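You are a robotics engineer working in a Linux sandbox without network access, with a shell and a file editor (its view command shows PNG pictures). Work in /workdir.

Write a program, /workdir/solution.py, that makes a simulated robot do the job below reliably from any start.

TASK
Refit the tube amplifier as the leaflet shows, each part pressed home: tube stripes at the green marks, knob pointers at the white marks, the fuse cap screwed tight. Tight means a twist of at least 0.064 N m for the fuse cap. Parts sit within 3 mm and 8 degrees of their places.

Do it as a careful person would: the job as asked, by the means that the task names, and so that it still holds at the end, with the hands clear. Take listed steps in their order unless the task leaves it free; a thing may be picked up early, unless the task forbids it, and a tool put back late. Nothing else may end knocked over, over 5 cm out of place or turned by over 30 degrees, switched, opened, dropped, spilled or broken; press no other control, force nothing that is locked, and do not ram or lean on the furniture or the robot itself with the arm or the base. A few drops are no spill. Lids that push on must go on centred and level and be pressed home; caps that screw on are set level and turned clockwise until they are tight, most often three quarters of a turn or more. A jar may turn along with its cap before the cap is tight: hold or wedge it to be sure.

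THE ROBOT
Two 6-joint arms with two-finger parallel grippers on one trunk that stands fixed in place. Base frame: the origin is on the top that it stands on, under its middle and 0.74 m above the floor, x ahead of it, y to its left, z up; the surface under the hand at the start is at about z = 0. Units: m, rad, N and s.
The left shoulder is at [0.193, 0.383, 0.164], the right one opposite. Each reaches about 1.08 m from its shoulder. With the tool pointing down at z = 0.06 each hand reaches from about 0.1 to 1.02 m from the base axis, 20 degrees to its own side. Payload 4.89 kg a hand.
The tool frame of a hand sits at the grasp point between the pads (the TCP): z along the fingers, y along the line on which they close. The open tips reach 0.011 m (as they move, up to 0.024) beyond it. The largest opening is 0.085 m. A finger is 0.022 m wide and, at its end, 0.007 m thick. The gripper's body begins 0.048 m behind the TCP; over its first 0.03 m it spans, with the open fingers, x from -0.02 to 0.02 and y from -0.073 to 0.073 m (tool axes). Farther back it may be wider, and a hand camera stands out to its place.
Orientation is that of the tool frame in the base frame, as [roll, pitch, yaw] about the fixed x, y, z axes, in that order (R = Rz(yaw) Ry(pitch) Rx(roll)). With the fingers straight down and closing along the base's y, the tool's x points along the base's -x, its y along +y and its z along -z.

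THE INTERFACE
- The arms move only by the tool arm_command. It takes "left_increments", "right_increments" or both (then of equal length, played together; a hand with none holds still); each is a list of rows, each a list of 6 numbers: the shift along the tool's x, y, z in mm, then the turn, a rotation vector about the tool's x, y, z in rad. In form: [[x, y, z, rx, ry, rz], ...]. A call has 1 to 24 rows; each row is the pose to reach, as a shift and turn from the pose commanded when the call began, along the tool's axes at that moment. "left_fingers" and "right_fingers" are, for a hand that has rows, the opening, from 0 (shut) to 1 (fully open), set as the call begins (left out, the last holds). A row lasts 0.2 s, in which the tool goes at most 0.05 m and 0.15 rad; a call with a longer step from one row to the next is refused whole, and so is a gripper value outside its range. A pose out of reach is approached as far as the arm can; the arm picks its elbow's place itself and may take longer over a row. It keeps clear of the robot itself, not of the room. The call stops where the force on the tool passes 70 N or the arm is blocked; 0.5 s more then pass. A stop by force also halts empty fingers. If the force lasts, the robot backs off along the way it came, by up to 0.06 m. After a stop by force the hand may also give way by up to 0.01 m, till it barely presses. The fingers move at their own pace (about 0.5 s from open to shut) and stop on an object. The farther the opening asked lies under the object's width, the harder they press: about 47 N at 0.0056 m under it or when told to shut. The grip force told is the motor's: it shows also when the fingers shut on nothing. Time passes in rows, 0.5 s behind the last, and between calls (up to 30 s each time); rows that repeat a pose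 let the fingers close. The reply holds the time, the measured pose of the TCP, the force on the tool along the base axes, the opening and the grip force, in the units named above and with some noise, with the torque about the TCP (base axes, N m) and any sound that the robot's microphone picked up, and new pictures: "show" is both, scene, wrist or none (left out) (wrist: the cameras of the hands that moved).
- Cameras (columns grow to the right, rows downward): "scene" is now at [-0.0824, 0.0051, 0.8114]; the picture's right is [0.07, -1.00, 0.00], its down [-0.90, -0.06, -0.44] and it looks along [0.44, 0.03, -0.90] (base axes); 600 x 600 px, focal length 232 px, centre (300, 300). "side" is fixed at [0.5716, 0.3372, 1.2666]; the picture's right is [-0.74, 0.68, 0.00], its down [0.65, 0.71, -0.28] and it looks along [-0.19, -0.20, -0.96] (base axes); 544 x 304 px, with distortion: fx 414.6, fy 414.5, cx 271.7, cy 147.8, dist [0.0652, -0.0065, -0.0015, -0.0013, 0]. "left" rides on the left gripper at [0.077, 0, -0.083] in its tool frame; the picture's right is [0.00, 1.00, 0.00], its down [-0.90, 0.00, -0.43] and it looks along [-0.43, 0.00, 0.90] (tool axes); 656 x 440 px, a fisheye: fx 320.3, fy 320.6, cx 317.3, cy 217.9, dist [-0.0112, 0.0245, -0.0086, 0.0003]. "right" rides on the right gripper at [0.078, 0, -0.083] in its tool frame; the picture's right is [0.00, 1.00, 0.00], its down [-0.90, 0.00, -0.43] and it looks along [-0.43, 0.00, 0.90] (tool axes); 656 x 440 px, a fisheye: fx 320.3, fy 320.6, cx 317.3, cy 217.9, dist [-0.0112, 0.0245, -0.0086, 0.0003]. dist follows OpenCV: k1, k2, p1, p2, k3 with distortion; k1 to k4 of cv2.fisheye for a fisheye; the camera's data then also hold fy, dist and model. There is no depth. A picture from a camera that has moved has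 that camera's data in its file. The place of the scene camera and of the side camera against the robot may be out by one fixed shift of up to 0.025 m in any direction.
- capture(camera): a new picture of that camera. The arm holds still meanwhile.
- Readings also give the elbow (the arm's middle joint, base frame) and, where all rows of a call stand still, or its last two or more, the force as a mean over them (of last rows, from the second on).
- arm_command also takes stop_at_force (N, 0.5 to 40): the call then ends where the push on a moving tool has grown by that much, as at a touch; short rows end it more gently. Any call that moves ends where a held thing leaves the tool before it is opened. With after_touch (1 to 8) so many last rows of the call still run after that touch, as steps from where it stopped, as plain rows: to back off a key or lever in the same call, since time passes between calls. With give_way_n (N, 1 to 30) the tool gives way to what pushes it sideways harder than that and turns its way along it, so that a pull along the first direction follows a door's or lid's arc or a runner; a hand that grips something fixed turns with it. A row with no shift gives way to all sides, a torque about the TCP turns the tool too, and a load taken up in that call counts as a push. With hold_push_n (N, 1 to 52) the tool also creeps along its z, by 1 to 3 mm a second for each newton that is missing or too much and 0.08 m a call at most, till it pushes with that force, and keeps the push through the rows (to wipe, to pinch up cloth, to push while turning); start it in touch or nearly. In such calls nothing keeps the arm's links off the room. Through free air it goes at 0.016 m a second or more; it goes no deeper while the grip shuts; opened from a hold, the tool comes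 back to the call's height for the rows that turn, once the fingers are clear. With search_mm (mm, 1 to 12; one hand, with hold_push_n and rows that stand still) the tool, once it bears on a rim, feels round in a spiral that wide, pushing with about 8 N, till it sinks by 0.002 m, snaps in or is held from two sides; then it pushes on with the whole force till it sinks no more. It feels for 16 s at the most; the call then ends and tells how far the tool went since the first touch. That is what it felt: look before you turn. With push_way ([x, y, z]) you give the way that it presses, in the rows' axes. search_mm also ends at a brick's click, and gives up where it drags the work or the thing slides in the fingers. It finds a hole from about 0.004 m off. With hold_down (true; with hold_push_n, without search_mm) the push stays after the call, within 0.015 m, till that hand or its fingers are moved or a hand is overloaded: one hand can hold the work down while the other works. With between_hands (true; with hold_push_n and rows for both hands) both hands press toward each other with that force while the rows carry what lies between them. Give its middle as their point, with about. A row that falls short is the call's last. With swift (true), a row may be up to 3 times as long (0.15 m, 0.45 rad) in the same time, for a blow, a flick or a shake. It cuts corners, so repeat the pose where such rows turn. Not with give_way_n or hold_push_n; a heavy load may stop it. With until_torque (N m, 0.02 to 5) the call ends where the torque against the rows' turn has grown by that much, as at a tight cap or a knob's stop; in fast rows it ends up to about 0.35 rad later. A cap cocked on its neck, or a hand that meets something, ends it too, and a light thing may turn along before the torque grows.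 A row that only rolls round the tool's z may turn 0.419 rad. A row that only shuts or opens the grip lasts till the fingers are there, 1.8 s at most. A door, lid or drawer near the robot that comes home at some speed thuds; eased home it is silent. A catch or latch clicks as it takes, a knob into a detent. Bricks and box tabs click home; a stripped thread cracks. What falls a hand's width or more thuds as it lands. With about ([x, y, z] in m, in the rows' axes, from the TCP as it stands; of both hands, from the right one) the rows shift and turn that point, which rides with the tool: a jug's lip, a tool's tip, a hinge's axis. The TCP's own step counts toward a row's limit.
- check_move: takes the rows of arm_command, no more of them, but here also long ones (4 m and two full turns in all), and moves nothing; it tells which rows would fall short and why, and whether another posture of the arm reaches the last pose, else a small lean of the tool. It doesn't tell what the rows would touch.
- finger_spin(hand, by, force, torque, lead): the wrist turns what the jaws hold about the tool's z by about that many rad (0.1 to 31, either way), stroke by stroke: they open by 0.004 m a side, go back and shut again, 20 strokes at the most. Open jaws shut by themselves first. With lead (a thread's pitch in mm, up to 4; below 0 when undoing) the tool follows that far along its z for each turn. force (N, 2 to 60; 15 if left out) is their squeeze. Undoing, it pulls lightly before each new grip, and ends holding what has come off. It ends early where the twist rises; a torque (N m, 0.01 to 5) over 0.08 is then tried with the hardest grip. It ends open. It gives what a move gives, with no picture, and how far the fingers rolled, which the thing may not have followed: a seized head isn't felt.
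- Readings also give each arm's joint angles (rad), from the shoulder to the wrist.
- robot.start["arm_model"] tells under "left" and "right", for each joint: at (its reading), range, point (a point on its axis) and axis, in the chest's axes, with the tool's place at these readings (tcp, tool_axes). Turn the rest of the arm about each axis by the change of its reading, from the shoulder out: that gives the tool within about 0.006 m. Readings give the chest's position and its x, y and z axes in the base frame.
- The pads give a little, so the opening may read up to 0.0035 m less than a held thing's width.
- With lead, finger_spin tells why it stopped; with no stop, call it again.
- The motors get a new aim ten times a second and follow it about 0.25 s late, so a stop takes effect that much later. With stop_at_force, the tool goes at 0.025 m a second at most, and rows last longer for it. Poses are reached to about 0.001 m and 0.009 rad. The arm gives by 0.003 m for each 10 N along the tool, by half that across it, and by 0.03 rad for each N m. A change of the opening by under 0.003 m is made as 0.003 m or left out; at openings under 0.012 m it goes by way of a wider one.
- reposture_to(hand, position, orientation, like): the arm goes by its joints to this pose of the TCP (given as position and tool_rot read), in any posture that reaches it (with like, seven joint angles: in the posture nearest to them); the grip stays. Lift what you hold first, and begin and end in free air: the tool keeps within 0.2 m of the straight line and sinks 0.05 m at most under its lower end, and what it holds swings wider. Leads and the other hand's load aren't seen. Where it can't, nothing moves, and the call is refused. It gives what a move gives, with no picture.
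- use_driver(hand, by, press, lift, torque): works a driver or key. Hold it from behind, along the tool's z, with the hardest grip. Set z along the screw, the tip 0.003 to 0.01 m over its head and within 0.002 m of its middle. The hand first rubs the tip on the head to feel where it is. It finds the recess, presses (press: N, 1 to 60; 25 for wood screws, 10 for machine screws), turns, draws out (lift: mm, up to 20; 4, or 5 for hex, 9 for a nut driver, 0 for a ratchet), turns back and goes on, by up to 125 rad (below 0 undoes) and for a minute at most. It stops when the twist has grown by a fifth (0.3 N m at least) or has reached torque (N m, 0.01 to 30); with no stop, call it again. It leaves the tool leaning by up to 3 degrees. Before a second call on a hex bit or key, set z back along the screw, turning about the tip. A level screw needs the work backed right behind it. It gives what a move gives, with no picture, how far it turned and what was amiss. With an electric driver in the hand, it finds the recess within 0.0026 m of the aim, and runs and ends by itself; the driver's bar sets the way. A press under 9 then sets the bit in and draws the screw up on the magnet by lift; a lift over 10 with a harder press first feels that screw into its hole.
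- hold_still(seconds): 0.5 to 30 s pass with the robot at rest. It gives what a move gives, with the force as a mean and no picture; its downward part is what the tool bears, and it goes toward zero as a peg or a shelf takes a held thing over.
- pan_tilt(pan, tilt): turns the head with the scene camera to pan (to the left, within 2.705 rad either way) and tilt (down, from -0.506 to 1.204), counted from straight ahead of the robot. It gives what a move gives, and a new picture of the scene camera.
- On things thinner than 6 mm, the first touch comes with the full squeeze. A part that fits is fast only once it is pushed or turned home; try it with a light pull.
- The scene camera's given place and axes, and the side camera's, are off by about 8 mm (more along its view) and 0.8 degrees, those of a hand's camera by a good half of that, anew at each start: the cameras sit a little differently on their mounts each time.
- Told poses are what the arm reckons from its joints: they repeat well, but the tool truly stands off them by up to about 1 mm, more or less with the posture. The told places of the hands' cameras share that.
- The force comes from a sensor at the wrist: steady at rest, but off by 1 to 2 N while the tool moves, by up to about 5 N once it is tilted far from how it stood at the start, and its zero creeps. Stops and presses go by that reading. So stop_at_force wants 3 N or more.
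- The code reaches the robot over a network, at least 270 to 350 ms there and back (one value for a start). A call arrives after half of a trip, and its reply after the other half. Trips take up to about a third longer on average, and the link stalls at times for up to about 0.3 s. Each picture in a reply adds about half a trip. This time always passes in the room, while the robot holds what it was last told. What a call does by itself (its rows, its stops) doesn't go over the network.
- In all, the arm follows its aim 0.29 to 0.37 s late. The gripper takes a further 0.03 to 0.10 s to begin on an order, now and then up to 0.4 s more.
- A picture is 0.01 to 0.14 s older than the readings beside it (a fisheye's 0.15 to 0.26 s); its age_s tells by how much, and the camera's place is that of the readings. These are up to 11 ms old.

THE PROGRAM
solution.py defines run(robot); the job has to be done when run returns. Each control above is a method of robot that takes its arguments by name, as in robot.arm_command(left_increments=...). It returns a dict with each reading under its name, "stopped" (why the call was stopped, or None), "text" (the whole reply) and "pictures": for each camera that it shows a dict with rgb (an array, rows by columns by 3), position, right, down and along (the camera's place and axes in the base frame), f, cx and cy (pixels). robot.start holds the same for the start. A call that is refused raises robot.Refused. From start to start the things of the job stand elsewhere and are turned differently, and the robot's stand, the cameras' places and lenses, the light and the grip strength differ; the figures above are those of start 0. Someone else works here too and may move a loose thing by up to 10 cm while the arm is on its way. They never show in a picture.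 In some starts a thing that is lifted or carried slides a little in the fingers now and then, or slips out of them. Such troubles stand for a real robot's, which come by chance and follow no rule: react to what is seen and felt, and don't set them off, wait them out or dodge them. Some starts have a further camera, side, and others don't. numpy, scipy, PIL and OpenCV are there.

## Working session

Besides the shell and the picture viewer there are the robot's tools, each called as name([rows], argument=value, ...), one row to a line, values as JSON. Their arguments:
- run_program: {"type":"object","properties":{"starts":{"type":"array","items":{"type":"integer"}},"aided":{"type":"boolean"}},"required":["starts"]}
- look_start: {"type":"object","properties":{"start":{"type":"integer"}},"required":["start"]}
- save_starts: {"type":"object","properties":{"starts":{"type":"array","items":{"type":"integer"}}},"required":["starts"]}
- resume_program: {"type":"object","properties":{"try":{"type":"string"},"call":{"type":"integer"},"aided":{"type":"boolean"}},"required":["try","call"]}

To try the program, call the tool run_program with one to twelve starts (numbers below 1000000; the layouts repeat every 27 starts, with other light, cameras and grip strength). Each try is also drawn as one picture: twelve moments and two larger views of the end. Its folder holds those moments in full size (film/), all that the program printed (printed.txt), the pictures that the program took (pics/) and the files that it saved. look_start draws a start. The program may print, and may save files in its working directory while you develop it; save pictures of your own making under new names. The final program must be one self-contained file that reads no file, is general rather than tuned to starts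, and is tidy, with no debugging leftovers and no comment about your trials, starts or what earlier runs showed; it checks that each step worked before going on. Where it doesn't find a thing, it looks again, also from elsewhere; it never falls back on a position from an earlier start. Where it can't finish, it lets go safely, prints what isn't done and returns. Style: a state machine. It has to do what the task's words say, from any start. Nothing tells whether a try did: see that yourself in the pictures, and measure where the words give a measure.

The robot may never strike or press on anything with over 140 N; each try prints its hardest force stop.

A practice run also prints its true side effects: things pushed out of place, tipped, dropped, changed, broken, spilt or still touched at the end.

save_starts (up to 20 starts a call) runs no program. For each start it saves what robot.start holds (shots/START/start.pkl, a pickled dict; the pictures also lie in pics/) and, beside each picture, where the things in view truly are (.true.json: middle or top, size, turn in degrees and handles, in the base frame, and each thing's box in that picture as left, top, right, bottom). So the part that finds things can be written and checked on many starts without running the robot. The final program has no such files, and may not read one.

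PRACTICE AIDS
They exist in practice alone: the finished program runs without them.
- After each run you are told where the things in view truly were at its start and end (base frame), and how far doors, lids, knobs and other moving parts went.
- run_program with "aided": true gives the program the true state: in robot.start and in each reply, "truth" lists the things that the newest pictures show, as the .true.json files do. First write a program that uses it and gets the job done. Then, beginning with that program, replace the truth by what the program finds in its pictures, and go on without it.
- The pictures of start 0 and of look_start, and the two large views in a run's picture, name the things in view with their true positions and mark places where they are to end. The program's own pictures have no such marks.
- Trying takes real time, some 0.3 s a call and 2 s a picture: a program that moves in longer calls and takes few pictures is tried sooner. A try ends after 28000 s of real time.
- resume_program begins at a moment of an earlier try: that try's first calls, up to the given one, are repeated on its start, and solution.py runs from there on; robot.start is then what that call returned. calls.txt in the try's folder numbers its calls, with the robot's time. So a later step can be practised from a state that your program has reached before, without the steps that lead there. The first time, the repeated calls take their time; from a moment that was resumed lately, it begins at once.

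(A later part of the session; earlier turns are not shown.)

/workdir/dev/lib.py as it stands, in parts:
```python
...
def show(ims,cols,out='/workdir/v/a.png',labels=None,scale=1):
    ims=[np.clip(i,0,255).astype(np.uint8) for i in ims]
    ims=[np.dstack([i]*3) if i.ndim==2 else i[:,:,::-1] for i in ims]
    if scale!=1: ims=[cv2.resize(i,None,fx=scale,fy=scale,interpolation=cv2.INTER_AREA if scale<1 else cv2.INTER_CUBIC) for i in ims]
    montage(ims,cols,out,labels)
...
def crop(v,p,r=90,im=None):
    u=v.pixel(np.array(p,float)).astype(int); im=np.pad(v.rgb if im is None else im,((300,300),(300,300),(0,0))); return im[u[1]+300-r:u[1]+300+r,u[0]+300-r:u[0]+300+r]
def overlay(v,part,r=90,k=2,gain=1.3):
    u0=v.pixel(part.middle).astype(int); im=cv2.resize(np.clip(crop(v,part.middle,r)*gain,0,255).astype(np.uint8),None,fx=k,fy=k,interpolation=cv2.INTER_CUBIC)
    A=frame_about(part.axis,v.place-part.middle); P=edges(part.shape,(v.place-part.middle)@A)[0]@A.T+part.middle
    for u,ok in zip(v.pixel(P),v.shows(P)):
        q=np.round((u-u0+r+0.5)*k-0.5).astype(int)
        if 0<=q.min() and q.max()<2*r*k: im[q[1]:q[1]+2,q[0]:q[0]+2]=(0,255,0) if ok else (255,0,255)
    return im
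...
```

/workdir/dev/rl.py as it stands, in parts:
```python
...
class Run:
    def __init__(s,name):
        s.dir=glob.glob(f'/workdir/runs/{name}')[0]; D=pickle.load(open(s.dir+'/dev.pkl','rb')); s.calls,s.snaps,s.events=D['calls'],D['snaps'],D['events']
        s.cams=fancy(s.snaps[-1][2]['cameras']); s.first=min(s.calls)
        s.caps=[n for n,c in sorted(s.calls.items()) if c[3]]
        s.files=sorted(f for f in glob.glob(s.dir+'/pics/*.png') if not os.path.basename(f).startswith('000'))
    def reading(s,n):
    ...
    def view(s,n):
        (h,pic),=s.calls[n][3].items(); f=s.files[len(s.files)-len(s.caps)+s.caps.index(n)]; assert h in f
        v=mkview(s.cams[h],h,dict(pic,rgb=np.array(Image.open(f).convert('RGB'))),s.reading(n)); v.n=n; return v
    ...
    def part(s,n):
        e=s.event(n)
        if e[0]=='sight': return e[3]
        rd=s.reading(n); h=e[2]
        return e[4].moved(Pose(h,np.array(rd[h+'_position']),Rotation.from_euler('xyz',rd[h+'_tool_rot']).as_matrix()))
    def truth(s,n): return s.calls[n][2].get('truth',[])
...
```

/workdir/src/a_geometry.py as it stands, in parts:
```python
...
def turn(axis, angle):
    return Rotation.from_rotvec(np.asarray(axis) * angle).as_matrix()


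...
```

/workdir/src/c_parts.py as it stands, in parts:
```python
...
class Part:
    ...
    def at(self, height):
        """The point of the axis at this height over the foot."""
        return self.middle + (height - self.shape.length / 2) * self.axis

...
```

```bash
cd /workdir && cat > dev/lg.sh <<'EOF'
#!/bin/bash
# lg.sh RUN from to : compact log between two call numbers
awk -v a=$2 -v b=$3 '{ if (match($0,/#[0-9]+/)) n=substr($0,RSTART+1,RLENGTH-1)+0; if (n>=a && n<=b) print }' /workdir/runs/$1/log.txt | sed -e "s/'hold_push_n'/push/; s/'stop_at_force'/stop/; s/'search_mm'/search/; s/the \(right\|left\) tool went since the first touch/went/; s/ cpu[0-9]*//; s/markNone worldNone//; s/^   / /" | cut -c1-${4:-170}
EOF
chmod +x dev/lg.sh; dev/lg.sh 018_start0 50 190
```

```text
#50 t99 CHOOSE brown tube 0
#50 t99 INSPECT brown tube 0 (562.4 341.4 20.4)
 #52 sight l True d(0.5 0.7 -0.0) s0.57 ax-60.1 markNone | err(-0.1 1.0 0.4) yaw46.0 tilt86
 #55 sight l True d(0.1 -0.9 0.3) s0.53 ax-58.9 markNone | err(-0.0 0.1 0.7) yaw46.0 tilt86
#55 t134 PICK brown tube 0
 #58 sight l True d(0.1 0.4 -0.3) s0.54 ax-59.9 markNone | err(0.1 0.5 0.4) yaw46.0 tilt86
#61 t147 ASSESS brown tube 0
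 #62 measure l foot(23.5 -0.0 10.1) d(-2.0 -0.0 1.1) ax(-994.6 -0.4 -103.7) s0.41  | err(1.2 -1.0 1.3) yaw45.0 tilt86
#62 t147 PASS_OVER brown tube 0
 #66 measure l foot(23.9 0.0 9.2) d(0.4 0.1 -0.9) ax(-996.9 -0.5 -78.3) s0.32  | err(0.6 -0.1 1.2) yaw68.0 tilt48
#72 t175 ASSESS brown tube 0
 #73 measure r foot(1.1 0.9 83.7) d(1.1 0.9 -1.4) ax(-28.1 1.0 -999.6) s0.46  | err(1.0 -1.3 1.6) yaw68.0 tilt48
#73 t175 PASS_OVER brown tube 0
 #76 measure r foot(0.7 0.8 85.2) d(-0.4 -0.1 1.4) ax(-35.0 2.2 -999.4) s0.43  | err(1.0 -0.8 0.0) yaw68.0 tilt48
#81 t189 ASSESS brown tube 0
 #82 measure l foot(26.7 -0.1 3.4) d(1.8 -0.1 -1.7) ax(-998.4 -0.1 56.4) s0.30  | err(0.9 1.6 0.8) yaw68.0 tilt48
#82 t189 PASS_OVER brown tube 0
 #86 measure l foot(27.3 0.0 2.4) d(0.6 0.1 -0.9) ax(-997.6 -0.1 69.8) s0.33  | err(1.0 2.3 0.4) yaw68.0 tilt48
#91 t210 ASSESS brown tube 0
 #92 measure r foot(0.3 0.6 83.3) d(0.3 0.6 -1.3) ax(-16.3 5.9 -999.8) s0.43  | err(1.2 0.9 1.6) yaw69.0 tilt48
#92 t210 PASS_OVER brown tube 0
 #95 measure r foot(0.5 0.4 83.0) d(0.2 -0.2 -0.3) ax(-17.9 10.7 -999.8) s0.43  | err(1.1 0.8 1.8) yaw69.0 tilt48
#100 t223 ASSESS brown tube 0
 #101 measure l foot(26.6 -0.1 5.2) d(1.0 -0.1 0.2) ax(-999.2 -0.1 40.3) s0.31  | err(1.2 1.8 1.3) yaw69.0 tilt48
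#101 t223 PASS_OVER brown tube 0
 #104 measure l foot(25.4 -0.3 6.3) d(-1.1 -0.2 1.1) ax(-998.9 -0.1 47.9) s0.33  | err(1.0 0.0 1.0) yaw69.0 tilt48
#109 t242 ASSESS brown tube 0
 #110 measure r foot(0.2 -0.0 84.1) d(-0.0 -0.0 0.0) ax(-1.1 0.0 -1000.0) s0.00 mark[ 0.99  0.11 -0.  ] world-10.3 | err(0.0 -0.5 0.6) yaw69.0 tilt48
#110 t242 ALIGN brown tube 0
 locate n9 d(0.5 0.3 0.0) a0.01
 locate n5 d(0.2 0.2 0.0) a0.01
 #117 measure r foot(0.8 -0.1 83.4) d(0.6 -0.1 -0.7) ax(-30.0 5.3 -999.5) s0.47 mark[ 0.99  0.1  -0.03] world-179.7 | err(0.9 0.5 1.0) yaw-88.0 tilt1
#117 t259 ENTER brown tube 0
 #119 r {stop: 5} (421.2 50.1 143.2) F[0.2, -0.5, 1.1] Tz0.03 w43.2 ['touch']
 depth 11.4
#119 t265 PRESS brown tube 0
 #120 r {push: 25} (421.4 50.1 141.8) F[-2.9, -4.4, 21.5] Tz0.04 w43.2 ['heard: snap']
 depth 12.8
#120 t267 RELEASE brown tube 0
#123 t271 CHOOSE capacitor 1
#123 t271 INSPECT capacitor 1 (514.9 -219.7 14.5)
 #128 sight r False d(0.0 0.0 0.0) s0.84 ax169.5 markNone
#128 t283 CHOOSE capacitor 1
#128 t283 INSPECT capacitor 1 (536.0 3.4 14.5)
 #133 sight l True d(-0.1 0.0 0.4) s0.83 ax-0.2 markNone | err(0.8 0.4 -0.1) yaw180.0 tilt90
 ends 0.24
 #136 sight l True d(-1.4 -0.9 0.6) s0.73 ax0.1 markNone | err(-0.5 -0.4 0.5) yaw180.0 tilt90
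 ends 0.34
#136 t309 PICK capacitor 1
 #140 sight l True d(1.0 0.7 -0.4) s0.64 ax-0.2 markNone | err(0.5 0.3 0.0) yaw180.0 tilt90
#143 t325 ASSESS capacitor 1
 #144 measure l foot(13.0 0.9 20.2) d(-1.8 0.9 1.4) ax(-960.5 -1.2 -278.3) s0.64  | err(1.6 0.7 -2.0) yaw-78.0 tilt90
#144 t325 PASS_OVER capacitor 1
 #148 measure l foot(12.8 0.6 19.1) d(-0.2 -0.3 -1.0) ax(-960.5 -1.0 -278.1) s0.59  | err(0.8 -2.4 0.4) yaw90.0 tilt43
 ends 0.00
#153 t348 ASSESS capacitor 1
 #154 measure r foot(-1.2 0.8 64.0) d(-1.1 0.8 1.3) ax(1.1 -6.1 -1000.0) s0.62  | err(-0.4 -0.5 0.9) yaw90.0 tilt43
#154 t348 ALIGN capacitor 1
 locate n10 d(-0.1 0.0 0.0) a0.00
 locate n5 d(-0.4 0.2 0.0) a0.06
 #160 measure r foot(0.5 0.8 62.6) d(1.7 0.0 -1.4) ax(-5.3 -3.0 -1000.0) s0.67  | err(-1.4 -0.8 1.8) yaw50.0 tilt2
#160 t365 ENTER capacitor 1
 #162 r {stop: 5} (428.4 108.1 128.8) F[-0.1, -0.6, 0.7] Tz0.02 w28.8 ['touch']
 depth 1.0
#162 t370 PRESS capacitor 1
 #163 r {push: 14} (428.5 108.3 125.8) F[-3.1, -3.3, 11.5] Tz0.04 w28.8 []
 #164 r {push: 14, search: 3} (430.1 105.3 124.1) F[0.7, -0.2, 0.7] Tz0.04 w28.8 ['went: [0.0017, -0.003, -0.0018]', 'stopped in row 3 (right hand): it sank and bears aga
 #165 r {push: 25} (429.9 105.5 120.9) F[-3.7, -3.2, 18.7] Tz0.01 w28.8 ['heard: snap']
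 depth 8.7
#165 t382 RELEASE capacitor 1
#168 t386 CHOOSE capacitor 2
#168 t386 INSPECT capacitor 2 (551.3 -151.8 14.3)
 #171 sight r True d(2.0 0.4 0.4) s0.69 ax9.8 markNone | err(1.3 0.6 -0.2) yaw-81.0 tilt90
 ends 0.27
 #176 sight l True d(-9.3 -3.1 -0.4) s0.65 ax9.9 markNone | err(-8.0 -2.5 -0.6) yaw-81.0 tilt90
 ends -0.29
#176 t409 PICK capacitor 2
 #179 sight l True d(7.1 1.3 -0.1) s0.76 ax-170.2 markNone | err(-0.9 -1.2 -0.7) yaw-81.0 tilt90
#179 t413 PICK capacitor 2
 #181 sight l True d(0.0 0.0 -0.0) s0.74 ax-170.3 markNone | err(-0.9 -1.2 -0.7) yaw-81.0 tilt90
#184 t422 ASSESS capacitor 2
 #185 measure l foot(9.6 0.3 19.0) d(-5.8 0.3 0.4) ax(-947.5 -0.3 -319.9) s0.60  | err(-6.2 -1.7 -0.2) yaw-81.0 tilt90
#185 t422 PASS_OVER capacitor 2
 #189 measure l foot(8.4 0.2 17.2) d(-1.1 -0.1 -1.9) ax(-972.9 -0.5 -231.3) s0.54  | err(0.2 -7.5 4.1) yaw20.0 tilt131
 ends 0.00
```

```bash
cd /workdir/dev && python rl.py 018_start0 70 133 136 140 144 171 176 179 185 189 154 160 52 && python - <<'EOF'
import cv2; im=cv2.imread('/workdir/v/a.png'); print(im.shape)
EOF
```

```text
(840, 1120, 3)
```

View /workdir/v/a.png

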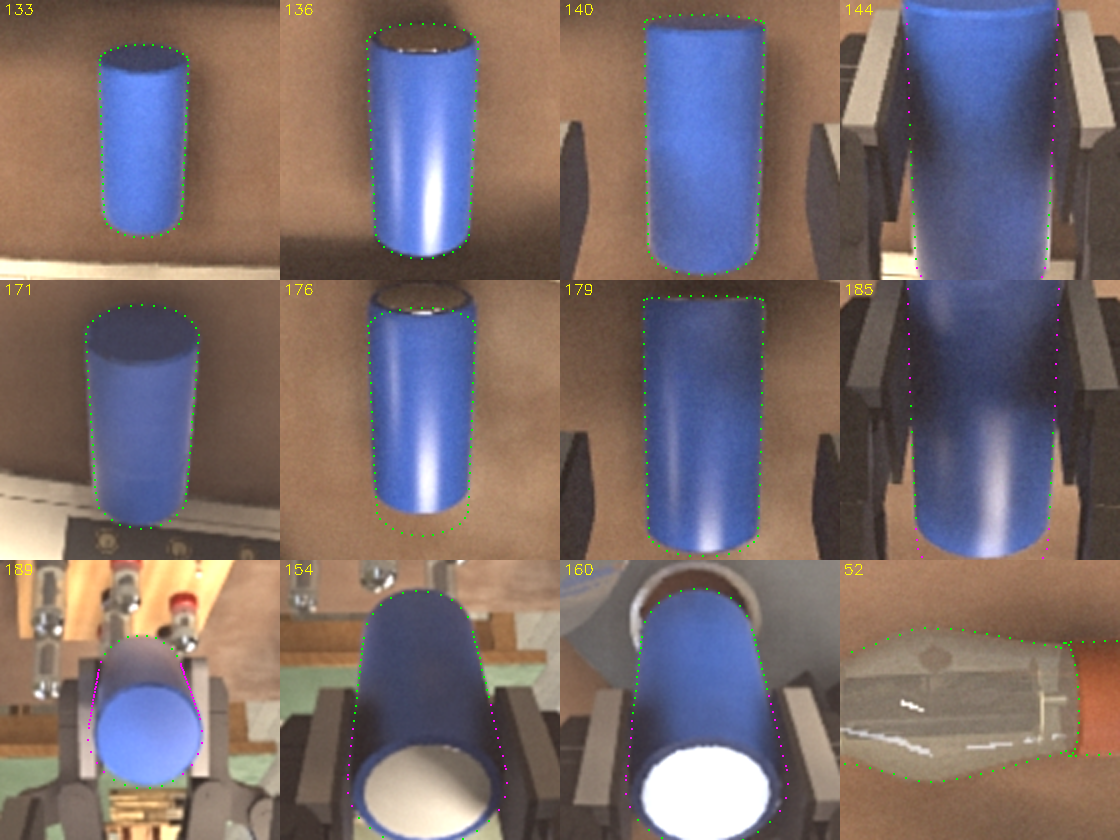

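```bash
cd /workdir && for s in 3 7 9; do echo == $s; n=$(grep -n '!!' runs/018_start$s/log.txt | head -1 | cut -d: -f1); head -$n runs/018_start$s/log.txt | grep -A100 'INSPECT capacitor' | tail -42 | grep -v 'locate\|ASSESS\|ALIGN\|ENTER\|PRESS\|CHOOSE\|PICK\|RELEASE' | sed -e "s/'hold_push_n'/push/; s/'stop_at_force'/stop/; s/'search_mm'/search/; s/the \(right\|left\) tool went since the first touch/went/; s/ cpu[0-9]*//; s/markNone worldNone//; s/^   / /; s/foot.*| /| /" | cut -c1-120; done
```

```text
== 3
 #93 measure l | err(0.2 2.0 -0.1) yaw-90.0 tilt43
 #99 measure l | err(-1.4 -1.0 2.6) yaw50.0 tilt5
 #101 l {stop: 5} (428.5 58.2 128.0) F[1.0, -1.2, -0.1] Tz0.0 w28.9 ['touch']
 depth 1.6
 #102 l {push: 14} (428.6 57.7 125.7) F[-2.8, 1.1, 13.3] Tz-0.01 w28.9 []
 #103 l {push: 14, search: 3} (422.8 55.9 122.6) F[0.4, -0.6, -0.3] Tz-0.02 w28.9 ['went: [-0.0057, -0.0017, -0.0033]', 
 #104 l {push: 25} (422.9 56.1 121.9) F[-4.6, 2.5, 22.9] Tz-0.01 w28.9 ['heard: snap']
 depth 7.7
#107 t252 INSPECT capacitor 2 (472.0 -240.8 14.7)
 #110 sight r True d(0.0 0.6 -0.3) s0.62 ax81.9 markNone | err(1.0 0.9 -0.6) yaw-98.0 tilt90
 ends 0.09
 #114 sight r True d(-0.2 -0.7 0.2) s0.62 ax81.6 markNone | err(0.8 0.2 -0.4) yaw-98.0 tilt90
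 ends 0.56
 #118 sight r True d(-0.0 0.6 0.3) s0.61 ax81.4 markNone | err(0.8 0.7 -0.1) yaw-98.0 tilt90
 #122 measure r | err(-0.3 0.7 0.2) yaw-54.0 tilt90
#122 t289 PASS_OVER capacitor 2
 #126 measure r | err(-0.8 1.6 0.6) yaw-90.0 tilt43
 ends 0.00
 #132 measure l | err(-0.3 1.3 -0.6) yaw-90.0 tilt43
 #138 measure l | err(-0.4 1.1 1.6) yaw-50.0 tilt5
 #140 l {stop: 5} (427.9 -58.6 128.3) F[0.3, -0.1, -0.2] Tz0.0 w28.9 ['touch']
 depth 1.3
 #141 l {push: 14} (428.0 -58.3 125.3) F[-1.8, 1.8, 11.0] Tz0.04 w28.9 []
 #142 l {push: 25} (428.7 -59.0 124.2) F[-2.6, 2.6, 22.4] Tz0.01 w28.9 []
 #143 l {push: 38} (429.0 -59.6 123.0) F[-3.8, 2.0, 36.0] Tz-0.02 w28.9 []
 #144 l {push: 52} (429.6 -60.3 114.6) F[-4.3, 0.9, 37.2] Tz-0.01 w28.9 []
!! Setback: the capacitor did not snap home.
== 7
 ends 0.00
 #149 measure l | err(0.2 -0.2 0.6) yaw-89.0 tilt43
 #155 measure l | err(-0.8 -0.7 1.3) yaw50.0 tilt2
 #157 l {stop: 5} (429.4 109.6 125.3) F[-1.0, 0.0, -0.4] Tz-0.02 w28.7 ['touch']
 depth 3.4
 #158 l {push: 14} (429.5 109.5 123.3) F[-4.7, 2.7, 14.2] Tz-0.02 w28.7 []
 #159 l {push: 25} (429.5 109.6 119.5) F[-6.1, -0.4, 19.5] Tz-0.02 w28.7 ['heard: snap']
 depth 9.2
#162 t370 INSPECT capacitor 2 (412.0 -197.5 14.4)
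 #165 sight r True d(-0.5 0.8 0.1) s0.62 ax37.7 markNone | err(-0.6 0.3 -0.5) yaw38.0 tilt90
 ends -0.58
 #169 sight r True d(-0.3 -0.3 -0.1) s0.65 ax-142.4 markNone | err(-0.9 -0.0 -0.6) yaw38.0 tilt90
 #173 measure r | err(-1.2 -0.6 -1.5) yaw-54.0 tilt90
#173 t397 PASS_OVER capacitor 2
 #178 measure r | err(-0.1 3.4 -0.2) yaw-90.0 tilt44
 ends 0.00
 #184 measure l | err(0.7 2.5 -0.4) yaw-90.0 tilt44
 #190 measure l | err(-1.0 1.0 2.6) yaw-50.0 tilt5
 #192 l {stop: 5} (427.2 -7.8 128.4) F[-0.9, 0.5, 0.4] Tz-0.02 w28.7 ['touch']
 depth 0.7
 #193 l {push: 14} (427.4 -7.8 125.7) F[-3.1, 2.3, 10.6] Tz0.0 w28.7 []
 #194 l {push: 14, search: 3} (428.7 -7.2 124.8) F[-0.4, 0.4, 1.6] Tz-0.02 w28.7 ['went: [0.0014, 0.0006, -0.0007]', 'st
 #195 l {push: 25} (428.8 -7.3 124.7) F[-6.0, 4.1, 23.9] Tz-0.02 w28.7 []
 #196 l {push: 38} (429.5 -7.9 123.8) F[-7.9, 3.3, 36.0] Tz-0.04 w28.7 []
 #197 l {push: 52} (430.2 -9.0 116.8) F[-6.5, 1.3, 40.9] Tz-0.02 w28.7 []
!! Setback: the capacitor did not snap home.
== 9
#161 t358 INSPECT capacitor 1 (478.5 -270.8 14.7)
 #164 sight r True d(0.1 0.1 0.6) s0.59 ax56.9 markNone | err(0.6 0.3 0.2) yaw-123.0 tilt90
 ends -0.07
 #167 sight r True d(-9.8 -14.4 -0.9) s0.55 ax56.9 markNone | err(-9.2 -14.1 -0.7) yaw-123.0 tilt90
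 ends -0.50
 #169 sight r True d(5.2 7.1 0.0) s0.58 ax-123.3 markNone | err(-4.0 -7.0 -0.6) yaw-123.0 tilt90
 #171 sight r True d(-0.3 -0.3 -0.0) s0.54 ax-123.5 markNone | err(-4.3 -7.3 -0.7) yaw-123.0 tilt90
 #175 measure r | err(-6.0 -9.8 -2.0) yaw157.0 tilt90
#175 t385 PASS_OVER capacitor 1
 #181 measure r | err(-0.2 10.0 10.9) yaw-90.0 tilt141
 ends 0.00
 #187 measure l | err(-0.7 9.0 7.9) yaw-90.0 tilt141
 #193 measure l | err(-1.9 -2.5 7.8) yaw50.0 tilt173
 #195 l {stop: 5} (427.3 108.5 133.0) F[0.0, 0.2, 1.4] Tz-0.02 w28.8 ['touch']
 depth 2.7
 #196 l {push: 14} (427.3 108.6 133.0) F[-2.4, 2.1, 13.3] Tz-0.03 w28.8 []
 #197 l {push: 14, search: 3} (425.3 112.8 132.2) F[-5.4, -2.2, 6.5] Tz-0.06 w28.8 ['went: [-0.002, 0.004, -0.0009]']
!! Setback: the capacitor did not go into its seat.
```

```bash
cd /workdir && dev/lg.sh 018_start3 144 166 190 | grep -v 'locate\|depth'; cd dev; python - <<'EOF'
from rl import *
for run,ns in (('018_start3',(99,106,138,146)),('018_start7',(155,161,190,199)),('018_start0',(160,167))):
    R=Run(run)
    for n in ns:
        n=min(R.caps,key=lambda k:abs(k-n)); print(run,n,[(t['centre'],t['yaw'],t['tilt']) for t in R.truth(n) if 'capac' in t['name']])
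R=Run('018_start3'); show([overlay(R.view(n),R.part(n),r=100,k=2) for n in (126,132,138)],3)
EOF
```

```text
 #144 l {push: 52} (429.6 -60.3 114.6) F[-4.3, 0.9, 37.2] Tz-0.01 w28.9 []
!! Setback: the capacitor did not snap home.
#144 t338 RECOVER capacitor 2
#145 t340 ASSESS capacitor 2
 #146 measure l foot(-0.5 0.1 61.3) d(-1.1 -0.1 -1.1) ax(93.6 -0.8 -995.6) s0.52  | err(-1.5 1.1 -6.0) yaw-50.0 tilt5
#146 t340 ALIGN capacitor 2
 #152 measure l foot(-0.9 0.0 61.7) d(-0.4 -0.0 0.4) ax(178.6 0.6 -983.9) s0.56  | err(-3.1 3.6 -6.9) yaw-50.0 tilt11
#152 t353 ENTER capacitor 2
 #154 l {stop: 5} (431.8 -68.3 118.1) F[-0.2, -1.6, -0.3] Tz-0.04 w28.9 ['touch']
#154 t358 PRESS capacitor 2
 #155 l {push: 25} (432.5 -69.3 116.1) F[-4.1, 0.9, 23.3] Tz-0.06 w28.9 []
 #156 l {push: 38} (432.5 -69.5 115.9) F[-4.4, 3.9, 36.9] Tz-0.01 w28.9 []
 #157 l {push: 52} (432.8 -70.4 108.9) F[-4.5, 1.4, 41.2] Tz0.07 w28.9 []
!! Setback: the capacitor did not snap home.
#157 t363 RECOVER capacitor 2
#158 t365 ASSESS capacitor 2
 #159 measure l foot(-1.8 0.0 60.5) d(-0.9 0.0 -1.2) ax(249.4 1.4 -968.4) s0.58  | err(-2.1 5.2 -13.0) yaw-71.0 tilt16
#159 t365 ALIGN capacitor 2
 #165 measure l foot(-1.9 0.2 60.3) d(-0.1 0.1 -0.2) ax(257.7 2.9 -966.2) s0.61  | err(-1.7 5.7 -12.4) yaw-81.0 tilt20
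#165 t378 ENTER capacitor 2
018_start3 99 [([0.429, 0.06, 0.108], 50.0, 5), ([0.471, -0.241, 0.015], -98.0, 90)]
018_start3 107 [([0.426, 0.058, 0.087], 50.0, 4), ([0.471, -0.241, 0.015], -98.0, 90)]
018_start3 138 [([0.426, 0.058, 0.087], 50.0, 4), ([0.429, -0.059, 0.107], -50.0, 5)]
018_start3 146 [([0.426, 0.058, 0.087], 50.0, 4), ([0.429, -0.058, 0.151], -50.0, 5)]
018_start7 155 [([0.428, 0.108, 0.11], 50.0, 2), ([0.412, -0.197, 0.015], 38.0, 90)]
018_start7 162 [([0.429, 0.108, 0.086], 50.0, 2), ([0.412, -0.197, 0.015], 38.0, 90)]
018_start7 190 [([0.429, 0.108, 0.086], 50.0, 2), ([0.43, -0.009, 0.106], -50.0, 5)]
018_start7 199 [([0.429, 0.108, 0.086], 50.0, 2), ([0.429, -0.008, 0.153], -50.0, 5)]
018_start0 160 [([0.552, -0.152, 0.015], -81.0, 90), ([0.429, 0.109, 0.109], 50.0, 2)]
018_start0 168 [([0.552, -0.152, 0.015], -81.0, 90), ([0.43, 0.108, 0.087], 50.0, 3)]
```

View /workdir/v/a.png

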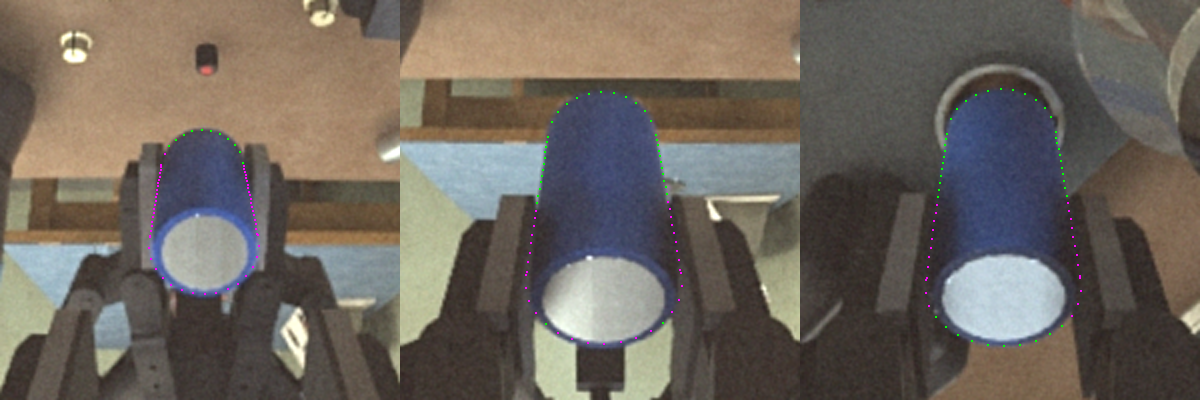

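```bash
cd /workdir && dev/lg.sh 018_start3 118 139 190 | grep 'measure'; cd dev; cat > tmp.py <<'EOF'
from rl import *
R=Run('018_start3'); ims=[]
for n in (132,138):
    v=R.view(n); p=R.part(n); t=min((t for t in R.truth(n) if 'capac' in t['name']),key=lambda t:np.linalg.norm(t['centre']-p.middle)); print(t)
    print('tool z',v.tool[:,2].round(3),'est',p.axis.round(3), 'true mid in tool',((t['centre']-v.tcp)@v.tool*1000).round(1),'est',((p.middle-v.tcp)@v.tool*1000).round(1))
v=R.view(138); ims.append(overlay(v,p,r=100,k=4))
for a in (5,-5): ims.append(overlay(v,replace(p,middle=np.array(t['centre']),axis=turn(v.tool[:,1],np.radians(a))@Z),r=100,k=4))
show([i[100:760,200:600] for i in ims],3)
EOF
python tmp.py
```

```text
 #122 measure r foot(15.3 0.4 10.4) d(-1.2 0.4 -0.7) ax(-999.0 0.0 44.7) s0.58  | err(-0.3 0.7 0.2) yaw-54.0 tilt90
 #126 measure r foot(14.6 0.8 11.2) d(-0.7 0.4 0.8) ax(-998.7 0.1 50.7) s0.58  | err(-0.8 1.6 0.6) yaw-90.0 tilt43
 #132 measure l foot(0.0 0.3 62.6) d(-0.1 0.3 0.6) ax(26.4 -3.0 -999.6) s0.56  | err(-0.3 1.3 -0.6) yaw-90.0 tilt43
 #138 measure l foot(0.6 0.1 62.4) d(0.5 -0.2 -0.2) ax(-8.0 -1.1 -1000.0) s0.61  | err(-0.4 1.1 1.6) yaw-50.0 tilt5
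{'name': 'blue capacitor', 'centre': [0.309, -0.021, 0.287], 'size': [0.029, 0.029, 0.06], 'yaw': -90.0, 'tilt': 43, 'foot_top_z': [0.255, 0.319]}
tool z [-0.002 -0.716 -0.698] est [-0.001  0.733  0.68 ] true mid in tool [-0.5  0.5 33.2] est [ 0.9  0.2 32.6]
{'name': 'blue capacitor', 'centre': [0.429, -0.059, 0.107], 'size': [0.029, 0.029, 0.06], 'yaw': -50.0, 'tilt': 5, 'foot_top_z': [0.076, 0.138]}
tool z [-0.02   0.017 -1.   ] est [ 0.026 -0.025  0.999] true mid in tool [-0.8 -0.3 34. ] est [ 0.4  0.1 32.4]
```

View /workdir/v/a.png

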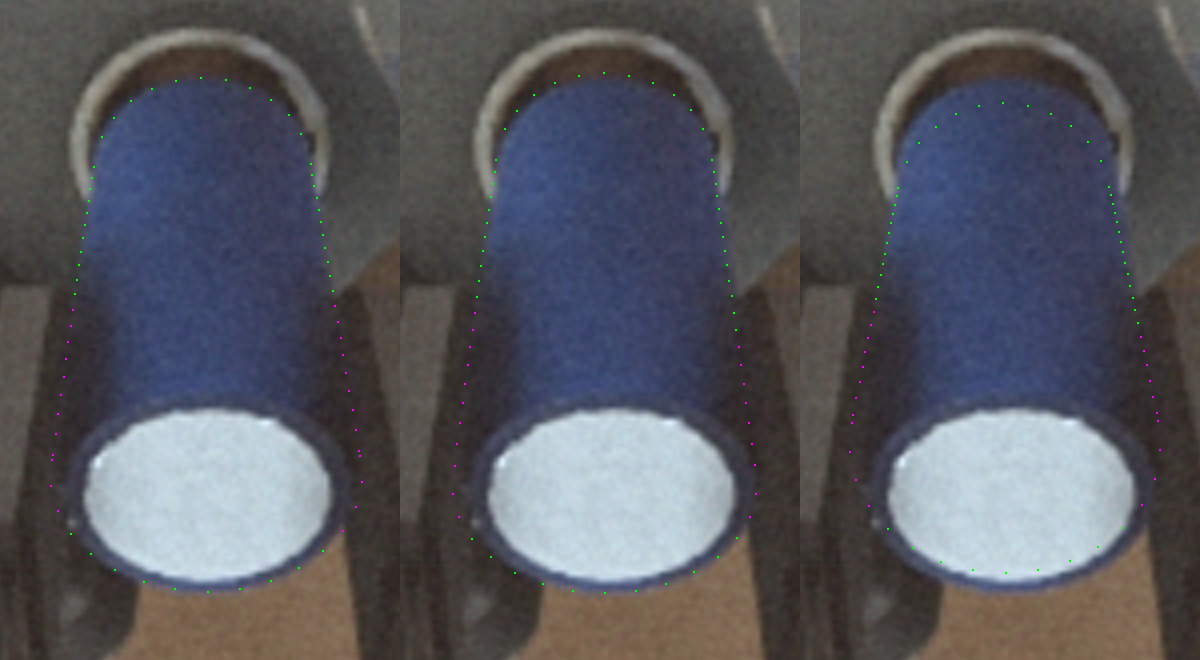

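```bash
cd /workdir && cat > dev/ins.py <<'EOF'
import re,sys,glob
# one line per insertion
for d in sys.argv[1:]:
  for f in sorted(glob.glob(f'/workdir/runs/{d}/log.txt')):
    print('==',f.split('/')[-2]); m='';cur=None;po=0
    for l in open(f):
        if ' measure ' in l:
            m=re.search(r'ax\(\S+ \S+',l).group(0)[3:]+' '+re.search(r' s\S+',l).group(0)+(l.split('|')[1].rstrip() if '|' in l else ''); h=l.split()[2]
        if 'PASS_OVER' in l: po+=1
        if ' ENTER ' in l: cur=f"{l.split()[0]} {' '.join(l.split()[4:-1])[:7]} {h} p{po} {m} :"; po=0
        elif cur is not None:
            if l.startswith('   depth'): cur+=' '+l.split()[1]
            elif 'hold_push_n' in l and 'until' not in l: cur+=' '+('S' if 'search' in l else 'P')+re.search(r"hold_push_n': (\d+)",l).group(1)+('*' if 'snap' in l else '')
            elif 'until' in l: cur+=' T'
            elif 'snap' in l and not l.startswith('!!'): cur+='*'
            elif re.match(r'#\d+ t\d+ cpu\d+ (RELEASE|RECOVER)',l): print(cur+(' FAIL' if 'RECOVER' in l else '')); cur=None
EOF
python dev/ins.py 018_start1 018_start5
```

```text
== 018_start1
#64 brown t l p0 -28.6 -0.1  s0.43 err(3.0 0.6 -2.1) yaw-90.0 tilt2 : 14.2 P25* 15.8
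#101 capacit l p1 -37.9 4.6  s0.68 err(-1.6 -0.8 2.1) yaw50.0 tilt7 : 1.5 P14 S14 P25* 8.3
#158 capacit r p1 -14.7 4.4  s0.55 err(0.2 0.3 1.4) yaw-59.0 tilt3 : 2.2 P14 P25 P38* 10.4
#259 black t l p7 14.8 3.7  s0.38 err(-0.3 0.0 3.4) yaw-90.0 tilt1 : 8.9 P25* 10.2
#325 black t l p4 -13.7 -22.8  s0.37 err(-0.0 0.5 3.0) yaw-87.0 tilt1 : 9.3 P25* 10.6
#345 black t l p0 -23.5 -24.2  s0.39 err(0.9 0.1 0.8) yaw-90.0 tilt1 : 1.5 P14 P25* 12.7
#367 black t l p0 -19.7 -12.3  s0.36 err(1.2 0.2 1.4) yaw-90.0 tilt1 : 11.6 P25* 13.0
#521 red tub r p13 20.1 -11.4  s0.48 err(0.6 0.7 3.2) yaw-89.0 tilt0 : 9.7 P25* 10.9
#607 red tub l p6 -25.4 -11.2  s0.48 err(1.3 -0.3 1.3) yaw-92.0 tilt2 : 11.0 P25* 12.1
#627 red tub l p0 -14.2 7.8  s0.49 err(0.7 0.7 2.5) yaw-90.0 tilt1 : 10.0 P25* 11.3
#663 shield  l p1 59.5 4.3  s0.37 err(-2.0 0.4 1.3) yaw0.0 tilt3 : 12.0 P25 P38* 14.1
#707 shield  l p1 27.4 1.9  s0.37 err(-0.6 0.2 -1.1) yaw0.0 tilt1 : 14.1 P25 P38* 15.9
#748 shield  l p1 44.0 -7.5  s0.39 err(-1.9 -0.1 1.0) yaw0.0 tilt2 : 11.6 P25 P38* 13.7
#770 fuse l p0 121.5 -0.7  s0.54 err(1.5 1.5 -0.8) yaw-52.0 tilt8 : 2.1 S8 12.9
#794 fuse ca l p0 19.5 0.6  s0.55 : 8.0 T T T T T T T T T T T T T T T T T T T T T T T
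#971 knob r p0 -39.7 7.2  s0.47 : 8.0 P25* 12.2
#1018 knob r p0 -20.1 2.1  s0.51 err(0.2 0.8 1.5) yaw-89.0 tilt0 : 2.5 P14 P25 P38* 13.5
#1043 knob l p0 -70.9 3.3  s0.55 err(-1.1 0.6 1.1) yaw-91.0 tilt0 : 2.5 P14 P25 P38 P52* 15.1
#1066 knob l p0 -57.0 6.3  s0.56 err(-0.8 0.3 1.5) yaw-91.0 tilt1 : -0.1 P14 P25 P38* 13.3
== 018_start5
#64 brown t l p0 -37.0 0.5  s0.41 err(2.1 0.3 -2.9) yaw-90.0 tilt2 : 14.6 P25* 16.2
#100 capacit l p1 -1.9 1.9  s0.65 err(-0.8 -0.9 1.2) yaw50.0 tilt2 : 1.5 P14 S14 P25 P38* 10.0
#139 capacit l p1 -19.1 0.6  s0.57 err(-0.1 0.7 0.1) yaw-49.0 tilt3 : 2.8 P14 P25 P38* 10.4
#199 black t r p3 25.5 46.3  s0.36 err(-0.2 0.2 1.8) yaw-93.0 tilt2 : 10.4 P25* 11.8
#268 black t r p3 34.5 39.2  s0.38 err(-1.2 0.1 4.0) yaw-91.0 tilt1 : 8.9 P25* 10.5
#290 black t l p0 -14.2 -2.3  s0.35 err(0.2 0.8 1.1) yaw-90.0 tilt1 : 11.0 P25* 12.3
#311 black t l p0 -1.8 -0.4  s0.35 err(1.0 0.6 -0.3) yaw-91.0 tilt1 : 12.3 P25* 14.0
#403 red tub r p7 -11.9 19.9  s0.51 err(-0.2 0.8 2.3) yaw-91.0 tilt1 : 10.6 P25* 12.1
#426 red tub l p0 0.7 6.3  s0.48 err(-0.1 0.7 3.0) yaw-90.0 tilt0 : 10.1 P25* 11.5
#449 red tub r p0 -15.4 -5.9  s0.44 err(-0.2 -0.1 2.0) yaw-89.0 tilt1 : 10.6 P25* 11.6
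#496 shield  l p1 47.8 -4.6  s0.28 err(0.1 0.5 -1.9) yaw1.0 tilt3 : 14.7 P25 P38* 16.3
#535 shield  l p1 25.4 2.0  s0.33 err(-1.2 0.6 3.3) yaw-112.0 tilt178 : -59.7 FAIL
#544 shield  l p0 40.1 3.4  s0.34 err(-1.0 0.2 3.7) yaw-113.0 tilt178 : -60.3 FAIL
#553 shield  l p0 45.0 2.1  s0.33 err(-1.9 0.5 4.0) yaw-113.0 tilt177 : -61.1 FAIL
#562 shield  l p0 46.7 3.2  s0.33 err(-2.2 0.1 4.3) yaw-113.0 tilt178 : -61.0 FAIL
#571 shield  l p0 62.5 -1.9  s0.33 err(-2.7 -0.0 4.5) yaw-113.0 tilt177 : -61.3 FAIL
#580 shield  l p0 62.3 0.4  s0.32 err(-2.1 0.7 4.7) yaw-113.0 tilt177 : -62.0 FAIL
#589 shield  l p0 66.9 -1.2  s0.33 err(-2.3 0.4 5.1) yaw-113.0 tilt177 : -61.7 FAIL
#598 shield  l p0 48.8 3.4  s0.34 err(-2.8 0.1 4.1) yaw-113.0 tilt177 : -61.4 FAIL
#607 shield  l p0 65.5 -1.9  s0.33 err(-2.3 -0.2 4.6) yaw-113.0 tilt177 : -61.5 FAIL
#616 shield  l p0 77.5 -2.5  s0.33 err(-2.5 0.1 4.8) yaw-113.0 tilt176 : -62.2 FAIL
#625 shield  l p0 70.4 -1.5  s0.34 err(-2.2 1.0 4.6) yaw-114.0 tilt177 : -61.3 FAIL
#634 shield  l p0 84.0 -0.0  s0.34 err(-1.9 0.1 5.3) yaw-114.0 tilt176 : -61.9 FAIL
#643 shield  l p0 76.2 -1.4  s0.33 err(-2.3 0.4 4.3) yaw-114.0 tilt176 : -61.7 FAIL
#652 shield  l p0 97.1 1.0  s0.34 err(-2.6 -0.2 5.5) yaw-114.0 tilt177 : -62.5 FAIL
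#661 shield  l p0 86.9 1.2  s0.34 err(-2.4 0.3 4.7) yaw-114.0 tilt177 : -61.6 FAIL
#670 shield  l p0 80.2 -0.6  s0.35 err(-1.5 0.5 4.5) yaw-114.0 tilt177 : -61.2 FAIL
```

```bash
cd /workdir/dev && cat > tmp.py <<'EOF'
from rl import *
R=Run('018_start1'); ims=[]; L=[]
for n in (64,345,627,663,770,794,1018):
    v=R.view(n); p=R.part(n); im=overlay(v,p,r=110,k=3,gain=1.15); ims.append(im[:,120:540]); L.append(str(n))
R=Run('018_start5'); ims.append(overlay(R.view(535),R.part(535),r=110,k=3,gain=1.15)[:,120:540]); L.append('535')
show(ims,4,labels=L)
EOF
python tmp.py
```

```text
Traceback (most recent call last):
  File "/workdir/dev/tmp.py", line 4, in <module>
    v=R.view(n); p=R.part(n); im=overlay(v,p,r=110,k=3,gain=1.15); ims.append(im[:,120:540]); L.append(str(n))
  File "/workdir/dev/rl.py", line 14, in view
    (h,pic),=s.calls[n][3].items(); f=s.files[len(s.files)-len(s.caps)+s.caps.index(n)]; assert h in f
                                                                                                ^^^^^^
AssertionError
```

```bash
cd /workdir/dev && sed -i "s|s.files=sorted(f for f in glob.glob(s.dir+'/pics/\*.png') if not os.path.basename(f).startswith('000'))|s.files=sorted((f for f in glob.glob(s.dir+'/pics/*.png') if not os.path.basename(f).startswith('000')),key=lambda f:int(os.path.basename(f).split('_')[0]))|" rl.py && python tmp.py
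```

```text
(no output)
```

View /workdir/v/a.png

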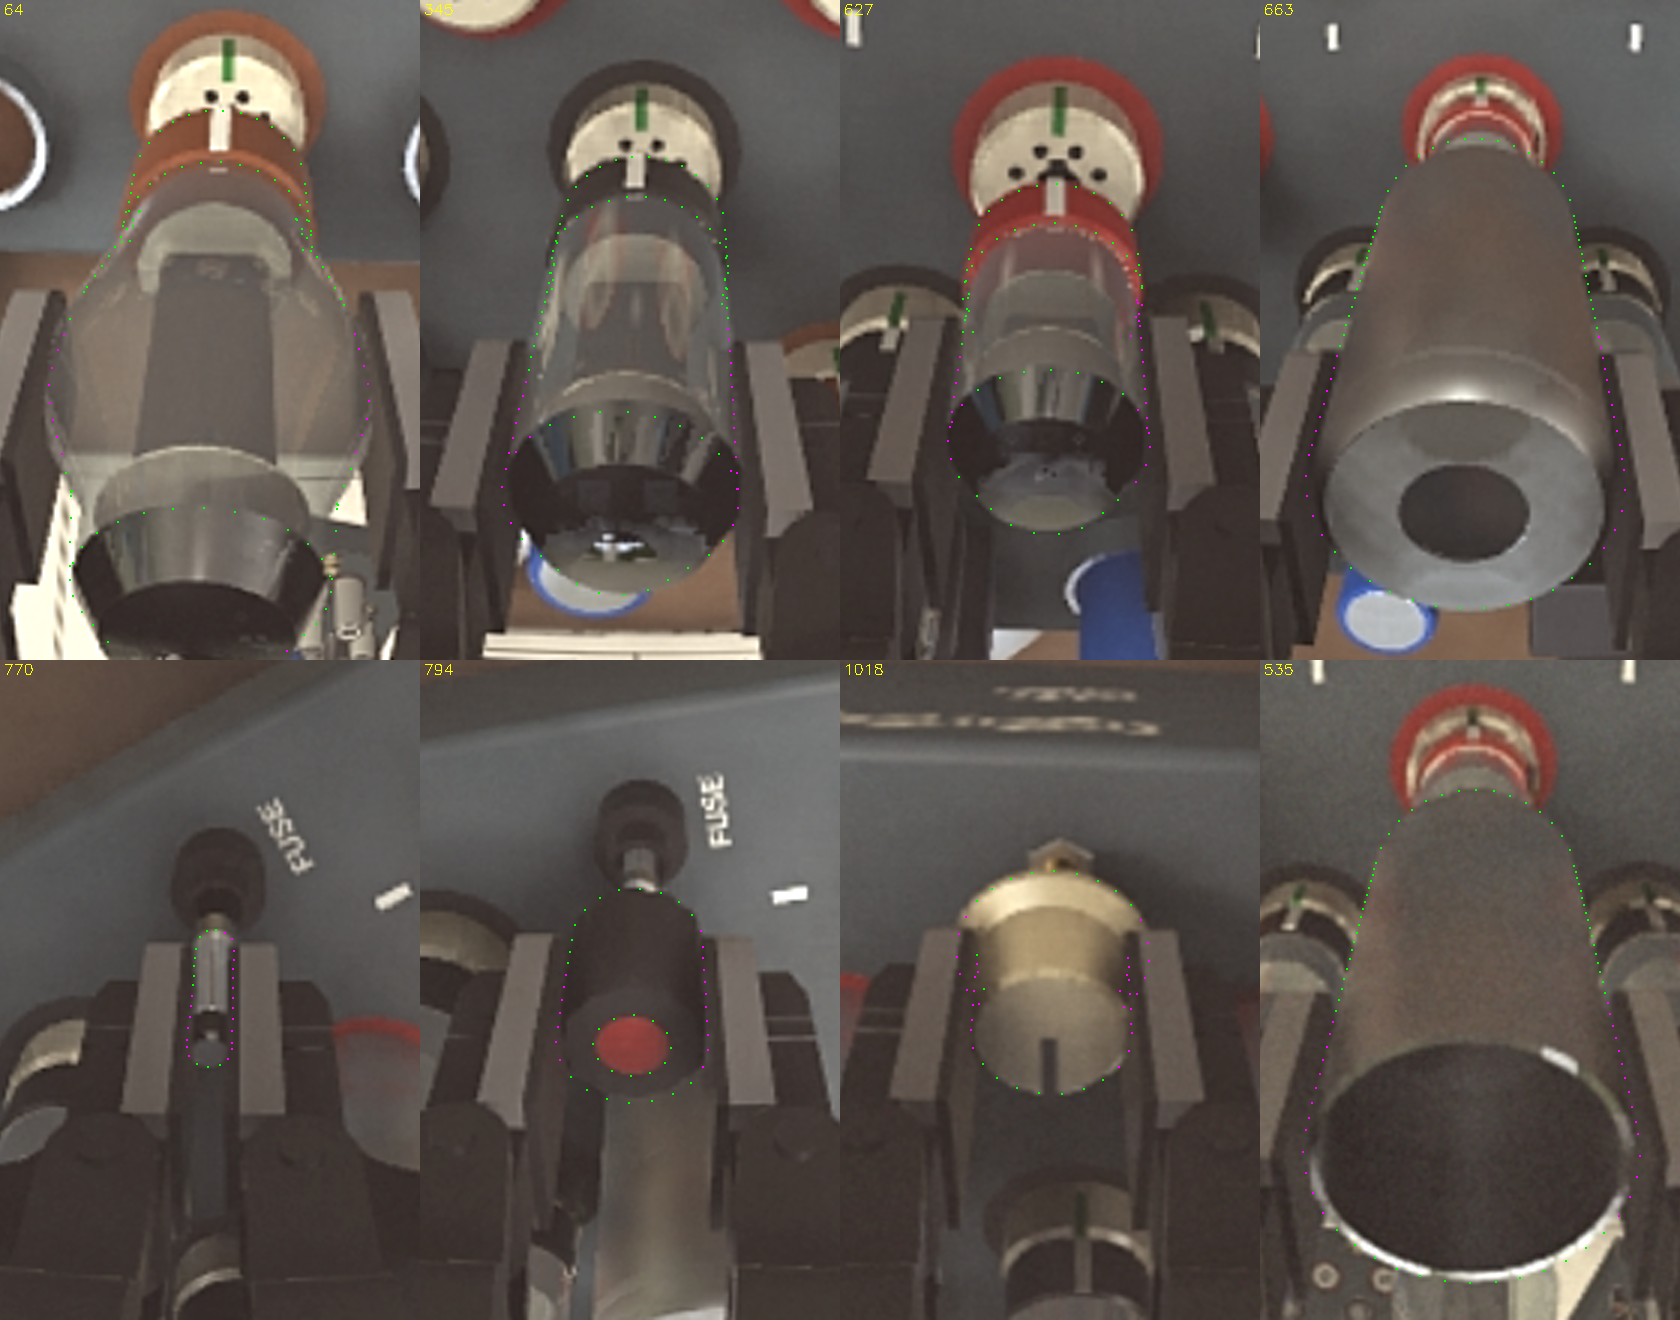

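```bash
cd /workdir && dev/lg.sh 018_start1 372 522 190 | grep 'measure\|sight' | sed 's/ d([^)]*)//; s/| err.*yaw/yaw/' | head -24; cd dev; cat > tmp.py <<'EOF'
from rl import *
R=Run('018_start1'); ims=[]; L=[]
ns=[e[1] for e in R.events if 372<e[1][0]<450]; ns=sum(ns,[])[:18]
for n in ns:
    v=R.view(n); p=R.part(n); ims.append(crop(v,p.at(0.021),55)*1.3); L.append(f'{n} {v.hand[0]}')
show(ims,6,labels=L,scale=2)
EOF
python tmp.py
```

```text
 #376 sight l True s0.61 ax20.4 markNone yaw98.0 tilt93
 #379 sight l True s0.61 ax21.6 markNone yaw98.0 tilt93
 #381 sight l True s0.64 ax20.6 markNone yaw98.0 tilt93
 #385 measure l foot(19.9 0.8 21.3) ax(-973.1 -0.1 -230.6) s0.55  yaw98.0 tilt93
 #389 measure l foot(21.7 0.8 19.1) ax(-972.0 -0.4 -234.8) s0.44  yaw74.0 tilt46
 #396 measure r foot(-1.2 -0.1 67.2) ax(-41.0 8.0 -999.1) s0.53  yaw74.0 tilt46
 #399 measure r foot(-1.8 0.0 67.3) ax(-31.4 9.4 -999.5) s0.53  yaw74.0 tilt46
 #405 measure l foot(22.0 0.7 5.9) ax(-999.9 -0.0 -14.4) s0.41  yaw74.0 tilt46
 #409 measure l foot(23.5 0.7 4.7) ax(-999.7 0.0 -23.7) s0.42  yaw74.0 tilt46
 #415 measure r foot(-0.1 -0.0 68.2) ax(1.1 0.0 -1000.0) s0.00  yaw74.0 tilt46
 #418 measure r foot(-0.9 0.4 67.7) ax(26.1 -1.3 -999.7) s0.63  yaw74.0 tilt46
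 #424 measure l foot(20.4 0.2 8.0) ax(-997.6 -0.1 -69.0) s0.37  yaw74.0 tilt45
 #427 measure l foot(21.8 0.4 7.4) ax(-993.2 -0.1 -116.2) s0.36  yaw74.0 tilt45
 #433 measure r foot(-3.2 -0.4 68.7) ax(104.1 8.9 -994.5) s0.44  yaw74.0 tilt45
 #436 measure r foot(-3.3 -0.8 69.1) ax(101.5 17.2 -994.7) s0.52  yaw74.0 tilt45
 #442 measure l foot(19.9 0.6 9.1) ax(-999.0 -0.0 -43.8) s0.36  yaw74.0 tilt45
 #445 measure l foot(21.4 0.9 7.3) ax(-999.8 0.0 -21.9) s0.39  yaw74.0 tilt45
 #451 measure r foot(-1.2 -0.2 66.4) ax(1.3 11.4 -999.9) s0.41  yaw74.0 tilt45
 #454 measure r foot(-0.1 -0.6 67.1) ax(-18.5 20.6 -999.6) s0.49  yaw74.0 tilt45
 #460 measure l foot(20.8 0.3 8.4) ax(-999.5 0.0 -30.9) s0.40  yaw74.0 tilt45
 #463 measure l foot(21.6 0.3 7.6) ax(-999.4 0.0 -35.8) s0.38  yaw74.0 tilt45
 #469 measure r foot(-1.7 -0.3 67.3) ax(11.8 13.1 -999.8) s0.46 mark[0.93 0.35 0.02] world-7.8 yaw74.0 tilt44
 #476 measure r foot(-1.0 -0.6 66.9) ax(5.1 18.5 -999.8) s0.52 mark[0.93 0.37 0.01] world179.4 yaw-90.0 tilt1
 #477 measure r foot(-0.9 -0.6 66.4) ax(9.1 19.4 -999.8) s0.52 mark[0.93 0.37 0.02] world179.5 yaw-90.0 tilt1
```

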